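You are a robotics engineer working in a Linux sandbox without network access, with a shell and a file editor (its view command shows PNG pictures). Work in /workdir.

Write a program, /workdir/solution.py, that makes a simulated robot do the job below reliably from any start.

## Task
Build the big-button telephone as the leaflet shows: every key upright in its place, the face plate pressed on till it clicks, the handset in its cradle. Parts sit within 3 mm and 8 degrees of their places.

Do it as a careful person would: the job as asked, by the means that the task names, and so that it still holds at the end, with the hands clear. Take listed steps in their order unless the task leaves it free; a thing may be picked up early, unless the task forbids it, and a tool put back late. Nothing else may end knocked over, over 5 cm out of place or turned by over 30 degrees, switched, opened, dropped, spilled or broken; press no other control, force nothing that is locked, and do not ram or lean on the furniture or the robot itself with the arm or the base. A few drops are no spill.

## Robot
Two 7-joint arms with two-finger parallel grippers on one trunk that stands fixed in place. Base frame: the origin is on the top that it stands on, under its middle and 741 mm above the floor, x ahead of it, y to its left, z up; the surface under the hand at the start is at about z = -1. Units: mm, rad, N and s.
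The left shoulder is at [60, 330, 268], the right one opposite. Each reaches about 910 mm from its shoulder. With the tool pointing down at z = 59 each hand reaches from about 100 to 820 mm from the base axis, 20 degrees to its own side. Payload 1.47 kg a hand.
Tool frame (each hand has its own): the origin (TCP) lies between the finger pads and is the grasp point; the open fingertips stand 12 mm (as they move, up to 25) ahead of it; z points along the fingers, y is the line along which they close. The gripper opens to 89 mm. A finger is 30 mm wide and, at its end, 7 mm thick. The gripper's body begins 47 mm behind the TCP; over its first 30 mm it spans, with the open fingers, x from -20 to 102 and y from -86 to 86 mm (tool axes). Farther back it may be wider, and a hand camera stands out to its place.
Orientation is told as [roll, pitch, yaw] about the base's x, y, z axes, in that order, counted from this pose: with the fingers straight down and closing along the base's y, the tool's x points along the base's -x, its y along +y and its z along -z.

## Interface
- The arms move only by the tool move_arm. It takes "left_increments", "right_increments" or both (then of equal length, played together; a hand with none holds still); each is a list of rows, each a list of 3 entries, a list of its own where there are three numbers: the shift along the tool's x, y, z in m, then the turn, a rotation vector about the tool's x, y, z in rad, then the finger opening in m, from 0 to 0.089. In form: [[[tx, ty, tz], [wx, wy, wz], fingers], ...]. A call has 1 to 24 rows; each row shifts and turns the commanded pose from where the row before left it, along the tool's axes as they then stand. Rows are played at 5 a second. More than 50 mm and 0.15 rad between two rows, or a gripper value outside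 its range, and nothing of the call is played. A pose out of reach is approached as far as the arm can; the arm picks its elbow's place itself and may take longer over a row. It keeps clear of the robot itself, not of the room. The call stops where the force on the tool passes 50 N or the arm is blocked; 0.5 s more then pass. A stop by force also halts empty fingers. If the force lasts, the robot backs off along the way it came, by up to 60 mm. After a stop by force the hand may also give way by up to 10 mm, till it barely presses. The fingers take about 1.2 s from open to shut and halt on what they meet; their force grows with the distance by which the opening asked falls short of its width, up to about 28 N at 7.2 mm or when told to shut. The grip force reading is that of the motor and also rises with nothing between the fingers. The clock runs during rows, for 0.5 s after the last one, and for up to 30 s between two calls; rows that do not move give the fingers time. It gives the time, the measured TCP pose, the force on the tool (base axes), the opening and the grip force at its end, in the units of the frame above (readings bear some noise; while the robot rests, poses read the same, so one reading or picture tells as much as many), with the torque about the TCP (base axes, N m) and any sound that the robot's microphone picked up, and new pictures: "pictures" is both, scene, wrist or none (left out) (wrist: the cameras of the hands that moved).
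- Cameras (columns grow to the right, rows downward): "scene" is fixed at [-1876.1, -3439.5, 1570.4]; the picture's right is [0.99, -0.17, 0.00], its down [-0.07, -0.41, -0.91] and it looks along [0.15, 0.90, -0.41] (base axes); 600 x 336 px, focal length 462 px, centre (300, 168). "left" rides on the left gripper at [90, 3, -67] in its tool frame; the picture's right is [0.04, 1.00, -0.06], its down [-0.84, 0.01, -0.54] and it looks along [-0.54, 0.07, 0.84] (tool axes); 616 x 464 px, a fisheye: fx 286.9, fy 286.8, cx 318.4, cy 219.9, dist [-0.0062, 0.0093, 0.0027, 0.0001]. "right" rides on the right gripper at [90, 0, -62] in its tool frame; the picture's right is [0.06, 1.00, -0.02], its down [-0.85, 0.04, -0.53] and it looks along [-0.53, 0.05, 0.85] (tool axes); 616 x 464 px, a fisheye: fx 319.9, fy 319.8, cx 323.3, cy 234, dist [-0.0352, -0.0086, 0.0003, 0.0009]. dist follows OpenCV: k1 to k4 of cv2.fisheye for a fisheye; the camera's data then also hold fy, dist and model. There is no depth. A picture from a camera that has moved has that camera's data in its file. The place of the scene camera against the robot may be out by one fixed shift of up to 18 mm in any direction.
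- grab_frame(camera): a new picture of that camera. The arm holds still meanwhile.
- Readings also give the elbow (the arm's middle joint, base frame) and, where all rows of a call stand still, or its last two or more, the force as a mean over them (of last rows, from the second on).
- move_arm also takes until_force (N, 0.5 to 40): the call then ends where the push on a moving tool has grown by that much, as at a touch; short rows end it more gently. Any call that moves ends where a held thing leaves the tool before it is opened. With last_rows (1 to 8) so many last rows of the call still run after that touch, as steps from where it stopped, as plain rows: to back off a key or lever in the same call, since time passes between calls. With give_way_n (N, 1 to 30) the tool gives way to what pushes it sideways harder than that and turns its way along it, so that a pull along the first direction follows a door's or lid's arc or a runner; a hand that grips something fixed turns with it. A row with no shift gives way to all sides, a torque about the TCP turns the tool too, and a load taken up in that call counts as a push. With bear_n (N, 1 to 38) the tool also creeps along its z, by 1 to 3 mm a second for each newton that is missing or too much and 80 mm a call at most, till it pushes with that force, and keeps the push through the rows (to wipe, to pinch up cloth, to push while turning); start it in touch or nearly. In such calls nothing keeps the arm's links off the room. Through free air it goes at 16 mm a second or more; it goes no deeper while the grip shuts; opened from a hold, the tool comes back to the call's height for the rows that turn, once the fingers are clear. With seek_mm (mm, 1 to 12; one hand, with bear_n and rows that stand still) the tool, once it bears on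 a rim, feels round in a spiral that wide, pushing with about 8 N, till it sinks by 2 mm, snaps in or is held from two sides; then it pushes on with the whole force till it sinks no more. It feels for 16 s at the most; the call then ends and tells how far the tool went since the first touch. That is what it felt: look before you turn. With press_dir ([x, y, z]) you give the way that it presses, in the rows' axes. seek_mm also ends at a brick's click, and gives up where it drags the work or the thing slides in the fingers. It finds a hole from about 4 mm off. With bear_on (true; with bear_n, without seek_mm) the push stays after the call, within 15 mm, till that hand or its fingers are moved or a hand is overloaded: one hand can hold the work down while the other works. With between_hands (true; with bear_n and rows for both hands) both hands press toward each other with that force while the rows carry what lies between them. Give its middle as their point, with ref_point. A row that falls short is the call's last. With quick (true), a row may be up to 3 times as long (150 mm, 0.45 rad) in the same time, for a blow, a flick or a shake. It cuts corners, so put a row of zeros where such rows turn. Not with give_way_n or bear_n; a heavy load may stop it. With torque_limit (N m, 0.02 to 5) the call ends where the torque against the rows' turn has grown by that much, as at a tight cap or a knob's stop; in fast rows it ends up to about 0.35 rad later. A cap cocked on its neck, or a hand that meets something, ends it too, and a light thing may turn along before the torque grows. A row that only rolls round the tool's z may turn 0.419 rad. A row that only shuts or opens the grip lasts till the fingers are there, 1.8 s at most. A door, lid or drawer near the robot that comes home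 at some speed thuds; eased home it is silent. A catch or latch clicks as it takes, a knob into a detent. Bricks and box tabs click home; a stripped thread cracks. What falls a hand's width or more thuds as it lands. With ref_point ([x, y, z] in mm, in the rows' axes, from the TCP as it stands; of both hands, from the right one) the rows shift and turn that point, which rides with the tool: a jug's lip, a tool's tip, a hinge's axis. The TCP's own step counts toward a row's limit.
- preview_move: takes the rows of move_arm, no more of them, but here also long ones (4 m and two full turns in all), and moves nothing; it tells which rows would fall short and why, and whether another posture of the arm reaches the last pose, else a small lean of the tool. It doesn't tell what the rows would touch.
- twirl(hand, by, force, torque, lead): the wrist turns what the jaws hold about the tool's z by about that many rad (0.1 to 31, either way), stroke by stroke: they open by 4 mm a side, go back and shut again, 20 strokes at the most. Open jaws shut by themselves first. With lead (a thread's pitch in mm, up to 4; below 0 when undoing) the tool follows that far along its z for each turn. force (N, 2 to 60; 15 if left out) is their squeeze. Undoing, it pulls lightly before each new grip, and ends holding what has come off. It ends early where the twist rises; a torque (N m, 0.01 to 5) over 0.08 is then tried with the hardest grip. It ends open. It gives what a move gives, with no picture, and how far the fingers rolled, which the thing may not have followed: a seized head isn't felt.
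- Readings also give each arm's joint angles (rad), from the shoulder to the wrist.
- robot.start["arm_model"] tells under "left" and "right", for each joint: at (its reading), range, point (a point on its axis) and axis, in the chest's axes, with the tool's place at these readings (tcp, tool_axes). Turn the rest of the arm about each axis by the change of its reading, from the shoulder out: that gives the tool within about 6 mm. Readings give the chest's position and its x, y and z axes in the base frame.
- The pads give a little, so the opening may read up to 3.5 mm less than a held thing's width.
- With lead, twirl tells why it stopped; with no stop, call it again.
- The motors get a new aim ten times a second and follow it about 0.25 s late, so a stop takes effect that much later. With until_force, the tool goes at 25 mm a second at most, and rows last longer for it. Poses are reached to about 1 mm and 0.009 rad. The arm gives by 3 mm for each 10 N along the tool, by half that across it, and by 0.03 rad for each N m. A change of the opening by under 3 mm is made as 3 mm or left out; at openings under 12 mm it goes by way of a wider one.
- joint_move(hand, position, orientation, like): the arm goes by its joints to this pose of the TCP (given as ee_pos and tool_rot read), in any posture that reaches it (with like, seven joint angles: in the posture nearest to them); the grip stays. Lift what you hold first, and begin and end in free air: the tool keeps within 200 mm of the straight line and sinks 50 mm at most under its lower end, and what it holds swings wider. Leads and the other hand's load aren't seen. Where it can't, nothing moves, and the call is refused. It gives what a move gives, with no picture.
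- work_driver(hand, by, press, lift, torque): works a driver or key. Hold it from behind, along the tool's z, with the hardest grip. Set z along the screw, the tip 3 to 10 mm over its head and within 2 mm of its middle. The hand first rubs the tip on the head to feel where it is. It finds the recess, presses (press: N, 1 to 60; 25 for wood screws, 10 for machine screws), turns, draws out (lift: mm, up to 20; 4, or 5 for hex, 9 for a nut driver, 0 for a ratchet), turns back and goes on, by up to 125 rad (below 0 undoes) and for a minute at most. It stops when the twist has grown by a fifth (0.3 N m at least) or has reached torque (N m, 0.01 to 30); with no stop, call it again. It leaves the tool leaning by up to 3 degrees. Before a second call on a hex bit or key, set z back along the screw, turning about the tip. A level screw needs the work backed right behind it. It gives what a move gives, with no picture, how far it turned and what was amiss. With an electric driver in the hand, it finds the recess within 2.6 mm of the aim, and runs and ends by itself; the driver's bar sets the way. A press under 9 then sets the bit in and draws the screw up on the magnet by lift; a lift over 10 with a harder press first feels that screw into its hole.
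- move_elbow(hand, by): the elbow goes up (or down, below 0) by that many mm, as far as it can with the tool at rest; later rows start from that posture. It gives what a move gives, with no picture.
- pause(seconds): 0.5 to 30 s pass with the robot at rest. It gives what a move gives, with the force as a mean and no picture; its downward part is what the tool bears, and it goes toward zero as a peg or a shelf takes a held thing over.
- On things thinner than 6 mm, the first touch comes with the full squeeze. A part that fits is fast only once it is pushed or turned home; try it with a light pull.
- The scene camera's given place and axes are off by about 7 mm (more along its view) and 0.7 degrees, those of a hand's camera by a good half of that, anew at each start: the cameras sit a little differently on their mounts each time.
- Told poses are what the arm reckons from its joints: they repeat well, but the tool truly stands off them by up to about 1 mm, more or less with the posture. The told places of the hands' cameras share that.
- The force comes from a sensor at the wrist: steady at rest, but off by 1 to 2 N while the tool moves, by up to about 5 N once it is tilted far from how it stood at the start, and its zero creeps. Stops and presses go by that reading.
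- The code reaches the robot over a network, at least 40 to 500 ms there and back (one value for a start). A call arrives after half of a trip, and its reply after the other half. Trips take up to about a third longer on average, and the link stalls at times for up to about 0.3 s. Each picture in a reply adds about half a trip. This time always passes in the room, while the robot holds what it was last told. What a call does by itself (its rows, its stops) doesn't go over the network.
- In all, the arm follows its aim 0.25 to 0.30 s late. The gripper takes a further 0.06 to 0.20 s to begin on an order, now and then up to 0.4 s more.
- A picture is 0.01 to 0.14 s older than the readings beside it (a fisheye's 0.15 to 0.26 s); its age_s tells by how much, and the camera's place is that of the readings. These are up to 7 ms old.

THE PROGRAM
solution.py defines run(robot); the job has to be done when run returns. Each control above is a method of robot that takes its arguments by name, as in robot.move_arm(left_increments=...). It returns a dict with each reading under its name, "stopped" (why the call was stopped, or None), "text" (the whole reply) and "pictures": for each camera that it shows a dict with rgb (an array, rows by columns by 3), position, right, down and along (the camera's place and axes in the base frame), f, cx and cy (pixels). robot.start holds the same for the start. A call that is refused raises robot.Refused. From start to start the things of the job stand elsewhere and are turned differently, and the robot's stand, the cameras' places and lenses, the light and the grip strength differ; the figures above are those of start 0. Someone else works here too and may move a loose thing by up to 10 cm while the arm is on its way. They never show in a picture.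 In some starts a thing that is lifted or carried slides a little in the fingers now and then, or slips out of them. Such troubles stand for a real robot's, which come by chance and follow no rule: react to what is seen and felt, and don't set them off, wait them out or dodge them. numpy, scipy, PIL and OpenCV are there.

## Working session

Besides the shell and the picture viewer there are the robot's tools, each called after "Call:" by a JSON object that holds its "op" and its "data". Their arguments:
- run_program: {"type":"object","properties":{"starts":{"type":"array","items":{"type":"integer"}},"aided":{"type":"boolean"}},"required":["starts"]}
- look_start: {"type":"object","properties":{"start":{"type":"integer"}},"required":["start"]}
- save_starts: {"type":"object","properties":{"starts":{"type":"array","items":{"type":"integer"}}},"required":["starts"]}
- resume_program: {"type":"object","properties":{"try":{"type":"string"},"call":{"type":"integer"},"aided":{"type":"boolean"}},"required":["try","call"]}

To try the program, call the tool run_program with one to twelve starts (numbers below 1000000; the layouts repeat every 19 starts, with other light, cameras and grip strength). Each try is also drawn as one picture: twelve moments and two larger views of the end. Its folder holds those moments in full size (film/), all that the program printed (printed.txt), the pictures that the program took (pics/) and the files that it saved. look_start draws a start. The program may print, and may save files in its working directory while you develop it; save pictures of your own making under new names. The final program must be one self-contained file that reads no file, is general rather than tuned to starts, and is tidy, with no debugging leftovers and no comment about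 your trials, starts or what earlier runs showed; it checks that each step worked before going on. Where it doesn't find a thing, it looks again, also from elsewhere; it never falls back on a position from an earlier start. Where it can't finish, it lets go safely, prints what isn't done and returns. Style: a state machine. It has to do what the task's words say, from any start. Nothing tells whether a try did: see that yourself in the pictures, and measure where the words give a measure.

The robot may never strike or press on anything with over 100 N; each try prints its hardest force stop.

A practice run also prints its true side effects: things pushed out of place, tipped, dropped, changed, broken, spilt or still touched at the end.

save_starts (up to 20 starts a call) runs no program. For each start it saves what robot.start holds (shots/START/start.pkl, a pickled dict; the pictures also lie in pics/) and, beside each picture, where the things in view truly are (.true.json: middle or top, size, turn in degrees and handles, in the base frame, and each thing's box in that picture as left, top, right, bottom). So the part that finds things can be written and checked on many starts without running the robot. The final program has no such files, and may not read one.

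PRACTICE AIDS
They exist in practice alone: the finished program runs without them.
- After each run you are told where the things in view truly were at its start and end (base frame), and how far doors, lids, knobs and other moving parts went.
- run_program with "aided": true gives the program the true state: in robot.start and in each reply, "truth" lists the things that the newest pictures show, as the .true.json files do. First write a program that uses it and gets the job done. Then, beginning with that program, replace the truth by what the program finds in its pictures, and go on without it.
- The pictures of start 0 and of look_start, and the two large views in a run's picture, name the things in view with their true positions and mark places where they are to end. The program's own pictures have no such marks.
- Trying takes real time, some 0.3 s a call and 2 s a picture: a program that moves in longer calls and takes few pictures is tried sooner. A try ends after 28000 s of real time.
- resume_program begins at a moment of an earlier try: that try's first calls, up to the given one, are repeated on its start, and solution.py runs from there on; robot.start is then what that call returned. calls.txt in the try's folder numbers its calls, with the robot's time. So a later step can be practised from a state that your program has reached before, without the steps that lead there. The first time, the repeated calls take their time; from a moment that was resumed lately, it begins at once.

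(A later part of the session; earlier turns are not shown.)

```bash
cd /workdir && ls && wc -l src/* && ls dev && cat dev/build.sh && cat src/10_geometry*
```

```text
__pycache__
dev
pics
runs
shots
solution.py
src
start0
view
   150 src/10_geometry.py
   207 src/20_arm.py
   210 src/30_vision.py
    70 src/40_housing.py
   380 src/45_parts.py
    61 src/47_tumbled.py
   157 src/50_bench.py
   200 src/60_pilot.py
   485 src/70_machine.py
  1920 total
build.sh
cal5.pkl
data.py
dims.py
drops.py
ed.py
fit0.py
fit1.py
fit2.py
fit3.py
legends.py
log.sh
m.py
mont.py
moves.py
off.py
resume.py
seg.sh
short.sh
summ.py
t_basin.py
t_check.py
t_chk.py
t_cover.py
t_depth.py
t_disp.py
t_find.py
t_gal.py
t_insp.py
t_keys.py
t_keys2.py
t_miss.py
t_near.py
t_pair.py
t_plan.py
t_replay.py
trace.py
vis.py
x1.py
x2.py
x3.py
x4.py
x5.py
xlib.py
#!/bin/bash
# usage: build.sh final | dev [extra files]
cd /workdir
mode=$1; shift
if [ "$mode" = final ]; then
  cat src/*.py | grep -v '# DEV$' > solution.py
else
  cat src/*.py dev/trace.py "$@" > solution.py
fi
python3 -m py_compile solution.py && wc -l solution.py
"""Builds the big-button telephone with two arms and their hand cameras.

Lengths are in mm, angles in rad and forces in N. Every part has a frame whose x
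points to the right of the finished telephone, y to its far end and z up.
"""
import collections
import contextlib
import enum
import functools
import heapq
import itertools
import re

import cv2
import numpy as np
from scipy.spatial.transform import Rotation


# --------------------------------------------------------------------------- geometry

UP = np.array([0.0, 0.0, 1.0])
FINGERS_DOWN = np.diag([-1.0, 1.0, -1.0])
norm = np.linalg.norm


def turn(vector):
    return Rotation.from_rotvec(vector).as_matrix()


def turn_vector(matrix):
    return Rotation.from_matrix(matrix).as_rotvec()


def spin(angle):
    c, s = np.cos(angle), np.sin(angle)
    return np.array([[c, -s, 0.0], [s, c, 0.0], [0.0, 0.0, 1.0]])


def wrap(angle):
    return (angle + np.pi) % (2 * np.pi) - np.pi


def lean_and_yaw(matrix):
    """Splits a rotation into a spin about the vertical and the lean that follows it."""
    axis = np.array([-matrix[1, 2], matrix[0, 2], 0.0])
    lean = axis / max(norm(axis), 1e-9) * np.arctan2(norm(axis), matrix[2, 2])
    level = turn(-lean) @ matrix
    return lean, np.arctan2(level[1, 0], level[0, 0])


class Pose:
    """A place p with axes R."""

    def __init__(self, p=(0.0, 0.0, 0.0), R=np.eye(3)):
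        self.p, self.R = np.array(p, float), np.array(R, float)

    def __matmul__(self, other):
        return Pose(self.p + self.R @ other.p, self.R @ other.R)

    def __call__(self, points):
        return np.asarray(points) @ self.R.T + self.p

    def __repr__(self):
        x, y, z = self.p
        return f"({x:.1f}, {y:.1f}, {z:.1f}) yaw {np.degrees(self.yaw):.1f} tilt {np.degrees(self.tilt):.1f}"

    def local(self, points):
        return (np.asarray(points) - self.p) @ self.R

    def inverse(self):
        return Pose(-self.p @ self.R, self.R.T)

    def moved(self, shift, rotation=(0.0, 0.0, 0.0)):
        """Shifted, and turned about its own origin, along the outer axes."""
        return Pose(self.p + shift, turn(rotation) @ self.R)

    def raised(self, height):
        return Pose(self.p + height * UP, self.R)

    def at_height(self, z):
        return self.raised(z - self.p[2])

    @property
    def yaw(self):
        return lean_and_yaw(self.R)[1]

    @property
    def tilt(self):
        return np.arccos(np.clip(self.R[2, 2], -1, 1))


class Box:
    """A block that spans from corner `low` to corner `high` in the frame `pose`."""

    def __init__(self, low, high, pose=Pose()):
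        low, high = np.array(low, float), np.array(high, float)
        self.pose, self.half = pose @ Pose((low + high) / 2), abs(high - low) / 2

    def placed(self, pose):
        return Box(-self.half, self.half, pose @ self.pose)

    def distance(self, points):
        """Distance to the surface, below zero inside."""
        excess = abs(self.pose.local(points)) - self.half
        return norm(np.maximum(excess, 0), axis=-1) + np.minimum(excess.max(-1), 0)

    @property
    def corners(self):
        return self.pose(self.half * list(itertools.product((-1, 1), repeat=3)))

    def surface(self, spacing):
        axes = [np.linspace(-h, h, int(np.ceil(2 * h / spacing)) + 1) for h in self.half]
        grid = np.stack(np.meshgrid(*axes), -1).reshape(-1, 3)
        return self.pose(grid[(abs(grid) > self.half - 1e-6).any(1)])

    def entry(self, eye, points, margin=0.0):
        """Where the ray from the eye through each point meets the block, in shares of the point's distance."""
        origin = self.pose.local(eye)
        ray = self.pose.local(points) - origin + 1e-9
        a, b = (-self.half - margin - origin) / ray, (self.half + margin - origin) / ray
        enters, leaves = np.minimum(a, b).max(-1), np.maximum(a, b).min(-1)
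        return np.where((enters < leaves) & (leaves > 0), enters, np.inf)

    def hides(self, eye, points, margin=0.0):
        return self.entry(eye, points, margin) < 1


class Post:
    """An upright cylinder."""

    def __init__(self, centre, radius, bottom, top):
        self.centre, self.radius, self.bottom, self.top = np.array(centre[:2], float), radius, bottom, top

    def distance(self, points):
        aside = norm(points[..., :2] - self.centre, axis=-1) - self.radius
        beyond = np.maximum(self.bottom - points[..., 2], points[..., 2] - self.top)
        return np.hypot(np.maximum(aside, 0), np.maximum(beyond, 0)) + np.minimum(np.maximum(aside, beyond), 0)


def clearance(points, obstacles):
    return min((obstacle.distance(points).min() for obstacle in obstacles), default=np.inf)


class Setback(Exception):
    """A step did not work out; the state machine decides how to go on."""


class Missing(Setback):
    """The part is not where it was thought to be."""
```

```bash
cd /workdir && cat src/20_arm*
```

```text
# --------------------------------------------------------------------------- arms

WIDE_OPEN = 89.0
ROWS_A_CALL = 24
TWIST_LIMIT, EASY_TWIST = np.radians(186), np.radians(172)
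WRIST_REACH = (150.0, 640.0)
TUCKED_SWIVEL = 2.7
LEANS = (0.0, 0.18, -0.18, 0.35, -0.35, 0.5, -0.5, -0.62, 0.75, 1.0)


def tip_length(opening):
    """How far the fingertips stand ahead of the TCP; they swing on 55 mm links."""
    return np.sqrt(55.0 ** 2 - (opening / 2 - 9.0) ** 2) - 30.3


def finger_blocks(opening):
    tip, inner = tip_length(opening), opening / 2
    return [block for side in (1, -1) for block in (
        Box((-15, side * inner, tip - 46), (15, side * (inner + 7), tip)),
        Box((-8, side * inner, tip - 46), (8, side * (inner + 16), tip - 16)))]


def hand_blocks(opening):
    """The finger links, the gripper's body, the wrist and the camera."""
    tip, inner = tip_length(opening), opening / 2
    links = [block for side in (1, -1) for block in (
        Box((-16, side * inner, -50), (18, side * (inner + 26), tip - 32)),
        Box((-16, side * 10, -70), (18, side * (inner / 2 + 64), tip - 52)))]
    return links + [Box((-21, -60, -77), (28, 60, -47)), Box((-32, -60, -150), (32, 60, -77)),
                    Box((-42, -42, -290), (42, 42, -120)), Box((70, -18, -95), (106, 18, -47))]


@functools.lru_cache(maxsize=None)
def hand_points(opening):
    """Points all over the hand, in the tool's frame."""
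    return np.vstack([block.surface(5.0) for block in finger_blocks(opening)]
                     + [block.surface(18.0) for block in hand_blocks(opening)])


def tool_axes(yaw, lean=0.0):
    """Fingers down, leaning about the line along which they close; above zero this lifts the camera."""
    return spin(yaw) @ turn((0.0, lean, 0.0)) @ FINGERS_DOWN


def pinch(point, yaw, lean, width):
    """The tool's pose with the pads over a point and their lowest corner level with it."""
    middle = point + 15 * (np.cos(lean) + abs(np.sin(lean))) * UP
    return Pose(middle, tool_axes(yaw, lean)) @ Pose((0.0, 0.0, 15 - tip_length(width)))


class Arm:
    """One arm: keeps track of its commanded pose and turns poses into rows."""

    def __init__(self, robot, side):
        self.robot, self.side = robot, side
        self.outward = 1 if side == "left" else -1
        self.shoulder = np.add(robot.start["chest position"], robot.start["arm_model"][side]["point"][1])
        self.parking = Pose((480.0, 440.0 * self.outward, 330.0), tool_axes(np.pi))
        self.reply = robot.start
        self.aim = self.pose
        self.opening = min(self.width + 0.2, WIDE_OPEN)
        self.mount_error = Pose()
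        self.clicked = self.tucked = False
        self.trail = collections.deque(maxlen=80)
        self.camera_in_tool = self.pose.inverse() @ View(self).camera

    def reading(self, name):
        return np.array(self.reply[f"{self.side}_{name}"], float)

    @property
    def pose(self):
        axes = Rotation.from_euler("xyz", self.reading("tool_rot")).as_matrix() @ FINGERS_DOWN
        return Pose(self.reading("ee_pos"), axes)

    @property
    def width(self):
        return float(self.reading("gripper_width"))

    @property
    def force(self):
        return self.reading("contact_force")

    def wrist(self, pose):
        return pose((0.0, 0.0, -247.0))

    def heading(self, pose):
        x, y, _ = self.wrist(pose) - self.shoulder
        return np.arctan2(y, x)

    def reach_margin(self, pose):
        """How far the wrist joint is from the nearest and the farthest that it can go."""
        span = pose.R.T @ (self.wrist(pose) - self.shoulder)
        distance = np.hypot(norm(span[:2]) - 76.0, span[2])
        return min(distance - WRIST_REACH[0], WRIST_REACH[1] - distance)

    def twist(self, pose):
        """The last joint's turn for this pose, 0 with the camera on the side away from the shoulder."""
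        return wrap(lean_and_yaw(pose.R @ FINGERS_DOWN)[1] - self.heading(pose) + np.pi)

    def twist_now(self):
        joint = self.outward * self.reading("joint angles")[6]
        return joint + wrap(self.twist(self.aim) - joint)

    def twist_after(self, twist, pose):
        """The twist at `pose`, reached the short way round if the last joint allows it."""
        nearest = twist + wrap(self.twist(pose) - twist)
        return nearest if abs(nearest) <= TWIST_LIMIT else self.twist(pose)

    def rows(self, poses):
        rows = []
        for before, after in zip([self.aim] + poses, poses):
            step = before.inverse() @ after
            rows.append([(step.p / 1000).tolist(), turn_vector(step.R).tolist(), self.opening / 1000])
        return rows

    def can_follow(self, poses):
        """Asks the robot whether the arm would get through these poses."""
        picked = np.unique(np.linspace(0, len(poses) - 1, ROWS_A_CALL).round().astype(int))
        try:
            reply = self.robot.preview_move(**{f"{self.side}_increments": self.rows([poses[i] for i in picked])})
        except self.robot.Refused:
            return False
        trace("preview", reply["text"]) if "fall short" in reply["text"] else None  # DEV
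        return "fall short" not in reply["text"]

    def play(self, poses, opening=None, settle=0, picture=False, **options):
        """Goes through the poses, one a row, then rests for `settle` rows. Tells why it stopped, if it did."""
        if opening is not None:
            self.opening = float(np.clip(opening, 0, WIDE_OPEN))
        poses = list(poses) or [self.aim]
        poses += [poses[-1]] * max(settle, 3 * picture)
        while poses:
            now, poses = poses[:ROWS_A_CALL], poses[ROWS_A_CALL:]
            if picture and not poses:
                options["pictures"] = "wrist"
            self.reply = self.robot.move_arm(**{f"{self.side}_increments": self.rows(now)}, **options)
            trace_move(self, now, options)  # DEV
            self.clicked |= bool(re.search("heard:.*(snap|click)", self.reply["text"]))
            if self.reply["stopped"] or "bear_n" in options or "give_way_n" in options:
                self.aim = self.pose
                return self.reply["stopped"]
            self.aim = now[-1]
        return None

    def trust_readings(self):
        """In free air the commanded pose lies within the arm's resolution of the measured one."""
        pose = self.pose
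        shift = np.clip(0.8 * (self.aim.p - pose.p), -0.7, 0.7)
        rotation = np.clip(0.9 * turn_vector(self.aim.R @ pose.R.T), -0.007, 0.007)
        self.aim = pose.moved(shift, rotation)

    def correction(self, target):
        """The aim that takes up what the tool is off a target by more than the arm's resolution, or None."""
        shift, rotation = (target.p - self.pose.p) * (1, 1, 0), turn_vector(target.R @ self.pose.R.T)
        shift, rotation = shift * (abs(shift) > 0.6), rotation * (abs(rotation) > 0.0055)
        return self.aim.moved(shift, rotation) if shift.any() or rotation.any() else None

    def line(self, *targets, step=30.0):
        """Poses along straight lines from the commanded pose through the targets."""
        poses = []
        for start, end in zip((self.aim,) + targets, targets):
            shift, rotation = end.p - start.p, turn_vector(end.R @ start.R.T)
            count = int(np.ceil(max(norm(shift) / step, norm(rotation) / 0.145) - 1e-4))
            poses += [start.moved(shift * k / count, rotation * k / count) for k in range(1, count + 1)]
        return poses or [self.aim]

    def go(self, *targets, step=30.0, **options):
        return self.play(self.line(*targets, step=step), **options)

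    def grip(self, opening):
        self.play([], opening=opening)

    def bear(self, force):
        """Pushes straight down with this force, giving way sideways."""
        self.play([], settle=4, bear_n=force, give_way_n=1.0, press_dir=(-UP @ self.aim.R).tolist())

    def ease(self):
        """Takes a push off step by step; let go at once, the bent arm would spring sideways."""
        for force in (26.0, 18.0, 11.0, 5.0, 1.0):
            if self.force[2] > 1.2 * force + 1.5:
                self.bear(force)

    def seek(self):
        self.play([], settle=2, bear_n=6.0, seek_mm=3.0, press_dir=(-UP @ self.aim.R).tolist())

    @property
    def elbow_swing(self):
        return abs(self.reading("joint angles")[2])

    def swivel(self, angle):
        """Takes up, in free air, the posture with the elbow upright and the shoulder's bulge turned by this angle."""
        heading, twist = self.outward * self.heading(self.aim), self.outward * self.twist(self.aim)
        joints = [float(angle - heading), -0.2, -angle, 1.9, 0.0, 1.4, float(twist)]
        with contextlib.suppress(self.robot.Refused):
            self.reply = self.robot.joint_move(hand=self.side, position=self.reading("ee_pos").tolist(),
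                                               orientation=self.reading("tool_rot").tolist(), like=joints)
            trace_move(self, [self.aim], {"swivel": angle})  # DEV
            self.aim, self.tucked = self.pose, angle > 0

    def look(self):
        """The newest picture of this hand's camera, taken now unless the last move brought one."""
        if self.side not in self.reply["pictures"]:
            self.reply = {**self.reply, "pictures": self.robot.grab_frame(camera=self.side)["pictures"]}
        return trace_view(View(self))  # DEV
        return View(self)
```

```bash
cd /workdir && cat src/30_vision* src/40_housing*
```

```text
# --------------------------------------------------------------------------- pictures

class View:
    """One picture of a hand's fisheye camera, with the place that it was taken from."""

    def __init__(self, arm):
        picture = arm.reply["pictures"][arm.side]
        self.arm, self.tool, self.opening = arm, arm.pose, arm.width
        self.rgb = cv2.GaussianBlur(np.asarray(picture["rgb"], np.float32), (0, 0), 0.6)
        self.focal = np.array([picture["f"], picture.get("fy", picture["f"])])
        self.centre = np.array([picture["cx"], picture["cy"]])
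        self.distortion = np.array(picture["dist"])
        axes = np.column_stack([picture["right"], picture["down"], picture["along"]])
        self.told = Pose(picture["position"], Rotation.from_matrix(axes).as_matrix())

    @property
    def camera(self):
        return self.told @ self.arm.mount_error

    def project(self, points, camera=None):
        local = (camera or self.camera).local(points)
        aside = norm(local[..., :2], axis=-1) + 1e-9
        angle = np.arctan2(aside, local[..., 2])
        bent = angle * np.polyval(np.r_[self.distortion[::-1], 1.0], np.minimum(angle, 1.3) ** 2)
        return self.centre + self.focal * local[..., :2] * (bent / aside)[..., None]

    def sees(self, points, blocks=()):
        """Tells for each point whether it is in the picture and hidden by neither the hand nor the blocks."""
        pixels, eye = self.project(points), self.camera.p
        seen = ((pixels > 3) & (pixels < np.array(self.rgb.shape[1::-1]) - 4)).all(-1)
        seen &= norm(pixels - self.centre, axis=-1) < 0.48 * self.rgb.shape[1]
        rays = self.tool.local(points) - self.tool.local(eye)
        near_hand = seen & (rays[..., 0] < -0.55 * rays[..., 2])
        hand = [block.placed(self.tool) for block in finger_blocks(self.opening) + hand_blocks(self.opening)[:-3]]
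        seen[near_hand] = ~np.any([block.hides(eye, points[near_hand], 1.0) for block in hand], axis=0)
        for block in blocks:
            seen &= ~block.hides(eye, points)
        return seen

    def sample(self, pixels):
        pixels = pixels.astype(np.float32)
        return cv2.remap(self.rgb, pixels[..., 0], pixels[..., 1], cv2.INTER_CUBIC, borderMode=cv2.BORDER_REPLICATE)

    def colours(self, points):
        points = np.asarray(points, float)
        return self.sample(self.project(points.reshape(-1, *points.shape[-2:]))).reshape(points.shape)

    def grid_on(self, plane, spacing):
        """Points in a frame's xy plane, as far round the camera as it sees them steeply enough."""
        x, y, height = plane.local(self.camera.p)
        return plane_grid(plane @ Pose((x, y, 0)), 1.15 * height, 1.15 * height, spacing)

    def pixels_per_mm(self, point):
        return self.focal[0] / norm(point - self.camera.p)


def plane_grid(pose, half_x, half_y, spacing):
    """Points in the xy plane of a frame; rows run along its y, columns along its x."""
    x, y = np.meshgrid(*(spacing * np.arange(-round(half / spacing), round(half / spacing) + 1)
                         for half in (half_x, half_y)))
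    return pose(np.stack([x, y, np.zeros_like(x)], -1))


# An edge model has a row for each sample: its point, its tangent, a direction across the
# edge, and the change of colour that is expected in that direction (zero for any change).
LIGHTER = np.ones(3) / 3
DARKER = -LIGHTER
LESS_GREEN = np.array([0.3, -0.8, 0.5])
LESS_YELLOW = np.array([0.15, -1.2, 1.05])
LESS_BLUE = np.array([0.0, 0.5, -0.8])
ANY_CHANGE = np.zeros(3)


def straight_edge(start, end, across, change, spacing, margin=2.5):
    start, end = np.array(start, float), np.array(end, float)
    length = norm(end - start)
    tangent = (end - start) / length
    along = np.linspace(margin, length - margin, max(3, round(length / spacing)))
    return np.hstack([start + along[:, None] * tangent, np.tile(np.r_[tangent, across, change], (len(along), 1))])


def rectangle_edges(centre, size, change, spacing=5.0):
    """A level rectangle; the change of colour is counted outward."""
    half, sides = np.array([size[0] / 2, size[1] / 2, 0]), []
    for quarter in range(4):
        outward, along, _ = spin(quarter * np.pi / 2).T
        middle = centre + outward * half
        sides.append(straight_edge(middle - along * half, middle + along * half, outward, change, spacing))
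    return np.vstack(sides)


def circle_edges(centre, radius, change, count=32):
    angles = np.arange(count) * 2 * np.pi / count
    outward = np.column_stack([np.cos(angles), np.sin(angles), np.zeros(count)])
    return np.hstack([centre + radius * outward, np.cross(UP, outward), outward, np.tile(change, (count, 1))])


def outline_edges(corners, rounding, eye, change, spacing):
    """The outline, seen from `eye`, of a convex body that reaches `rounding` beyond its corners."""
    rays = corners - eye
    forward = rays.mean(0)
    flat = rays @ np.linalg.svd(forward[None])[2][1:].T * norm(forward) / (rays @ forward)[:, None]
    hull, edges = corners[cv2.convexHull(flat.astype(np.float32), returnPoints=False).ravel()], []
    for start, end in zip(hull, np.roll(hull, 1, axis=0)):
        outward = np.cross(end - start, start - eye)
        outward *= -np.sign(outward @ forward) / norm(outward)
        edges.append(straight_edge(start + rounding * outward, end + rounding * outward, outward, change, spacing, 1.5))
    return np.vstack(edges)


def placed_edges(edges, pose, scale=1.0):
    return np.hstack([pose(scale * edges[:, :3]), edges[:, 3:6] @ pose.R.T, edges[:, 6:9] @ pose.R.T, edges[:, 9:]])


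class EdgeMatch:
    """For each sample of an edge model, the likeliest edge within `radius` pixels in a view."""

    def __init__(self, view, camera, edges, radius):
        pixels = view.project(edges[:, :3], camera)
        tangent = view.project(edges[:, :3] + 0.1 * edges[:, 3:6], camera) - pixels
        across = view.project(edges[:, :3] + 0.1 * edges[:, 6:9], camera) - pixels
        tangent /= norm(tangent, axis=1, keepdims=True) + 1e-12
        self.normal = tangent[:, ::-1] * (-1, 1)
        self.normal *= np.where((self.normal * across).sum(1, keepdims=True) < 0, -1, 1)

        offsets = np.arange(-radius - 1, radius + 1.1, 0.5)
        spots = pixels[:, None] + offsets[:, None] * self.normal[:, None]
        profile = sum(view.sample(spots + k * tangent[:, None]) for k in (-1.2, 0, 1.2)) / 3
        slope = profile[:, 2:] - profile[:, :-2]
        strength = np.where(edges[:, 9:].any(1, keepdims=True), (slope * edges[:, None, 9:]).sum(2),
                            norm(slope, axis=2) / np.sqrt(3) - 0.7)
        before, here, after, offsets = strength[:, :-2], strength[:, 1:-1], strength[:, 2:], offsets[2:-2]
        peaks = (here > 1.5) & (here >= before) & (here >= after)
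        best = np.arange(len(edges)), np.argmax(peaks * here * np.exp(-(offsets / radius) ** 2), 1)
        bend = np.minimum(before[best] - 2 * here[best] + after[best], -1e-6)
        offset = offsets[best[1]] + np.clip(0.25 * (before[best] - after[best]) / bend, -0.5, 0.5)
        self.view, self.found, self.pixels = view, peaks[best], pixels + offset[:, None] * self.normal

    def errors(self, camera, points):
        return ((self.view.project(points, camera) - self.pixels) * self.normal).sum(1)[self.found]


def fit_edges(views, models, arrange, leeway, radii):
    """Finds the unknowns that lay an edge model for each view onto the edges in its picture.

    `arrange(unknowns)` gives the model's pose and scale and each view's camera. `leeway` tells how
    far each unknown may be from zero. Gives the unknowns and each view's share of samples that fit.
    """
    leeway = np.asarray(leeway, float)
    unknowns = np.zeros(len(leeway))

    def errors(values):
        pose, scale, cameras = arrange(values * leeway)
        return [match.errors(camera, pose(scale * model[:, :3]))
                for match, camera, model in zip(matches, cameras, models)]

    for radius in radii:
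        pose, scale, cameras = arrange(unknowns * leeway)
        matches = [EdgeMatch(view, camera, placed_edges(model, pose, scale), radius)
                   for view, camera, model in zip(views, cameras, models)]
        error = np.concatenate(errors(unknowns))
        slopes = np.column_stack([(np.concatenate(errors(unknowns + 1e-3 * unit)) - error) / 1e-3
                                  for unit in np.eye(len(leeway))])
        step = np.zeros(len(leeway))
        for tolerance in np.maximum(radius / np.arange(1.0, 6.0), 0.7):
            weights = 1 / (1 + ((error + slopes @ step) / tolerance) ** 2) ** 2
            step = -np.linalg.solve(slopes.T * weights @ slopes + np.eye(len(leeway)),
                                    slopes.T @ (weights * error) + unknowns)
        unknowns += step
    shares = [np.sum(abs(error) < max(0.9, 0.4 * view.pixels_per_mm(pose.p))) / len(model)
              for view, error, model in zip(views, errors(unknowns), models)]
    return unknowns * leeway, shares


def peaks_of(scores, count, apart):
    """The cells with the highest scores that lie so many cells apart."""
    scores, cells = scores.astype(np.float32), []
    for _ in range(count):
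        row, column = np.unravel_index(scores.argmax(), scores.shape)
        cells.append((row, column))
        cv2.circle(scores, (int(column), int(row)), round(apart), -1.0, -1)
    return cells


def find_outlines(view, edges, plane, yaws, spacing, count, scales=(1.0,)):
    """Searches a view for a flat edge model that lies in a frame's xy plane. Gives the likeliest (pose, scale)."""
    grid = view.grid_on(plane, spacing)
    picture = cv2.GaussianBlur(np.log(np.maximum(view.colours(grid), 0) + 25), (0, 0), 0.7)
    dx, dy = cv2.Sobel(picture, -1, 1, 0, scale=1 / 8), cv2.Sobel(picture, -1, 0, 1, scale=1 / 8)
    weight = view.sees(grid) / ((dx * dx + dy * dy).sum(2) + 0.003)
    fields = [cv2.GaussianBlur((field.sum(2) * weight).astype(np.float32), (0, 0), 0.7)
              for field in (dx * dx - dy * dy, 2 * dx * dy)]

    trials = list(itertools.product(yaws, scales))
    best, best_trial = np.full(grid.shape[:2], -1.0, np.float32), np.zeros(grid.shape[:2], int)
    for index, (yaw, scale) in enumerate(trials):
        model = placed_edges(edges, Pose(R=spin(yaw)), scale / spacing)
        cells = model[:, :2].round().astype(int)
        half, angles, score = abs(cells).max(), 2 * np.arctan2(model[:, 7], model[:, 6]), 0
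        for field, values in zip(fields, (np.cos(angles), np.sin(angles))):
            kernel = np.zeros((2 * half + 1, 2 * half + 1), np.float32)
            np.add.at(kernel, (cells[:, 1] + half, cells[:, 0] + half), values / len(model))
            score = score + cv2.filter2D(field, -1, kernel, borderType=cv2.BORDER_CONSTANT)
        best_trial[score > best] = index
        best = np.maximum(best, score)

    found = [(grid[cell], *trials[best_trial[cell]]) for cell in peaks_of(best, count, 12 / spacing)]
    return [(Pose(point, plane.R @ spin(yaw)), scale) for point, yaw, scale in found]


# --------------------------------------------------------------------------- the housing

class Housing:
    """The telephone's base. Its frame lies in the middle of its deck; sizes are for scale 1."""

    SIZE = np.array([202.0, 188.0, 21.0])
    KEYPAD, KEY_PITCH = np.array([33.7, -33.5, 0.0]), np.array([32.0, 25.0])
    BOARD_POCKET, SPEAKER_RING = np.array([33.7, 54.9, 0.0]), np.array([-67.2, 0.1, 0.0])
    BARE_SPOT = (-29.0, -10.0, 0.0)
    BODY, BRACKETS = ((-101, -94, -21), (101, 94, 0)), ((-110, -103, -21), (110, 103, -13))
    POCKET_MOUTH = (-20, 28, 0), (87.5, 82, 0)
    OVER_THE_MAT = (-389, -134, -900), (456, 193, 900)
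    EDGES = np.vstack([
        rectangle_edges(KEYPAD, KEY_PITCH * (3, 4), LIGHTER),
        rectangle_edges(BOARD_POCKET, (107.4, 53.6), LIGHTER),
        rectangle_edges(SPEAKER_RING + (0, 64.4, 0), (47.9, 48.9), LIGHTER, 4.0),
        rectangle_edges(SPEAKER_RING - (0, 64.4, 0), (47.9, 48.9), LIGHTER, 4.0),
        circle_edges(SPEAKER_RING + 3.8 * UP, 17.6, LIGHTER, 20),
        circle_edges(SPEAKER_RING + 3.8 * UP, 20.15, DARKER, 20),
        rectangle_edges(-1.5 * UP, (200.6, 187.4), DARKER, 10.0)])

    def __init__(self, pose, scale):
        self.pose, self.scale = pose, scale

    @classmethod
    def find(cls, view):
        """Searches an overview picture for the housing. Gives None if it does not show."""
        found = []
        for pose, scale in find_outlines(view, cls.EDGES, Pose().raised(cls.SIZE[2] + 4),
                                         np.radians(np.arange(0, 360, 3.0)), 4.0, 3, (0.94, 0.98, 1.02, 1.06)):
            housing = cls(pose, scale)
            found.append((housing.refit([view], (10, 10, 0.01, 0.1, 0.05), (10, 6, 4, 2)), housing))
        share, housing = max(found, key=lambda entry: entry[0])
        trace("housing", [round(entry[0], 2) for entry in found], housing.pose, housing.scale)  # DEV
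        return housing if share > 0.5 else None

    def edges_in(self, view, blocks):
        return self.EDGES[view.sees(self.pose(self.scale * self.EDGES[:, :3]), blocks)]

    def refit(self, views, leeway, radii, mount_leeway=(0.0, 0.0), blocks=(), least_share=0.0):
        """Fits the place, turn and size of the housing, and the error of the camera's mount, to the views."""
        arm = views[0].arm
        models = [self.edges_in(view, blocks) for view in views]
        if min(map(len, models)) < 40:
            return 0.0

        def arrange(unknowns):
            mount_error = arm.mount_error @ Pose(unknowns[5:8], turn(unknowns[8:]))
            return (self.pose.moved(unknowns[:3], unknowns[3] * UP), self.scale + unknowns[4],
                    [view.told @ mount_error for view in views])

        unknowns, shares = fit_edges(views, models, arrange, np.r_[leeway, np.repeat(mount_leeway, 3)], radii)
        if min(shares) >= least_share:
            self.pose, self.scale, cameras = arrange(unknowns)
            arm.mount_error = views[0].told.inverse() @ cameras[0]
        return min(shares)

    @property
    def floor(self):
        """The height of the mat that the housing stands on."""
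        return self.pose.p[2] - self.scale * self.SIZE[2]

    def block(self, corners):
        return Box(*(self.scale * np.array(corners)), self.pose)

    def spot(self, point):
        """The frame, with the housing's axes, at a point of its drawing."""
        return self.pose @ Pose(self.scale * np.asarray(point))
```

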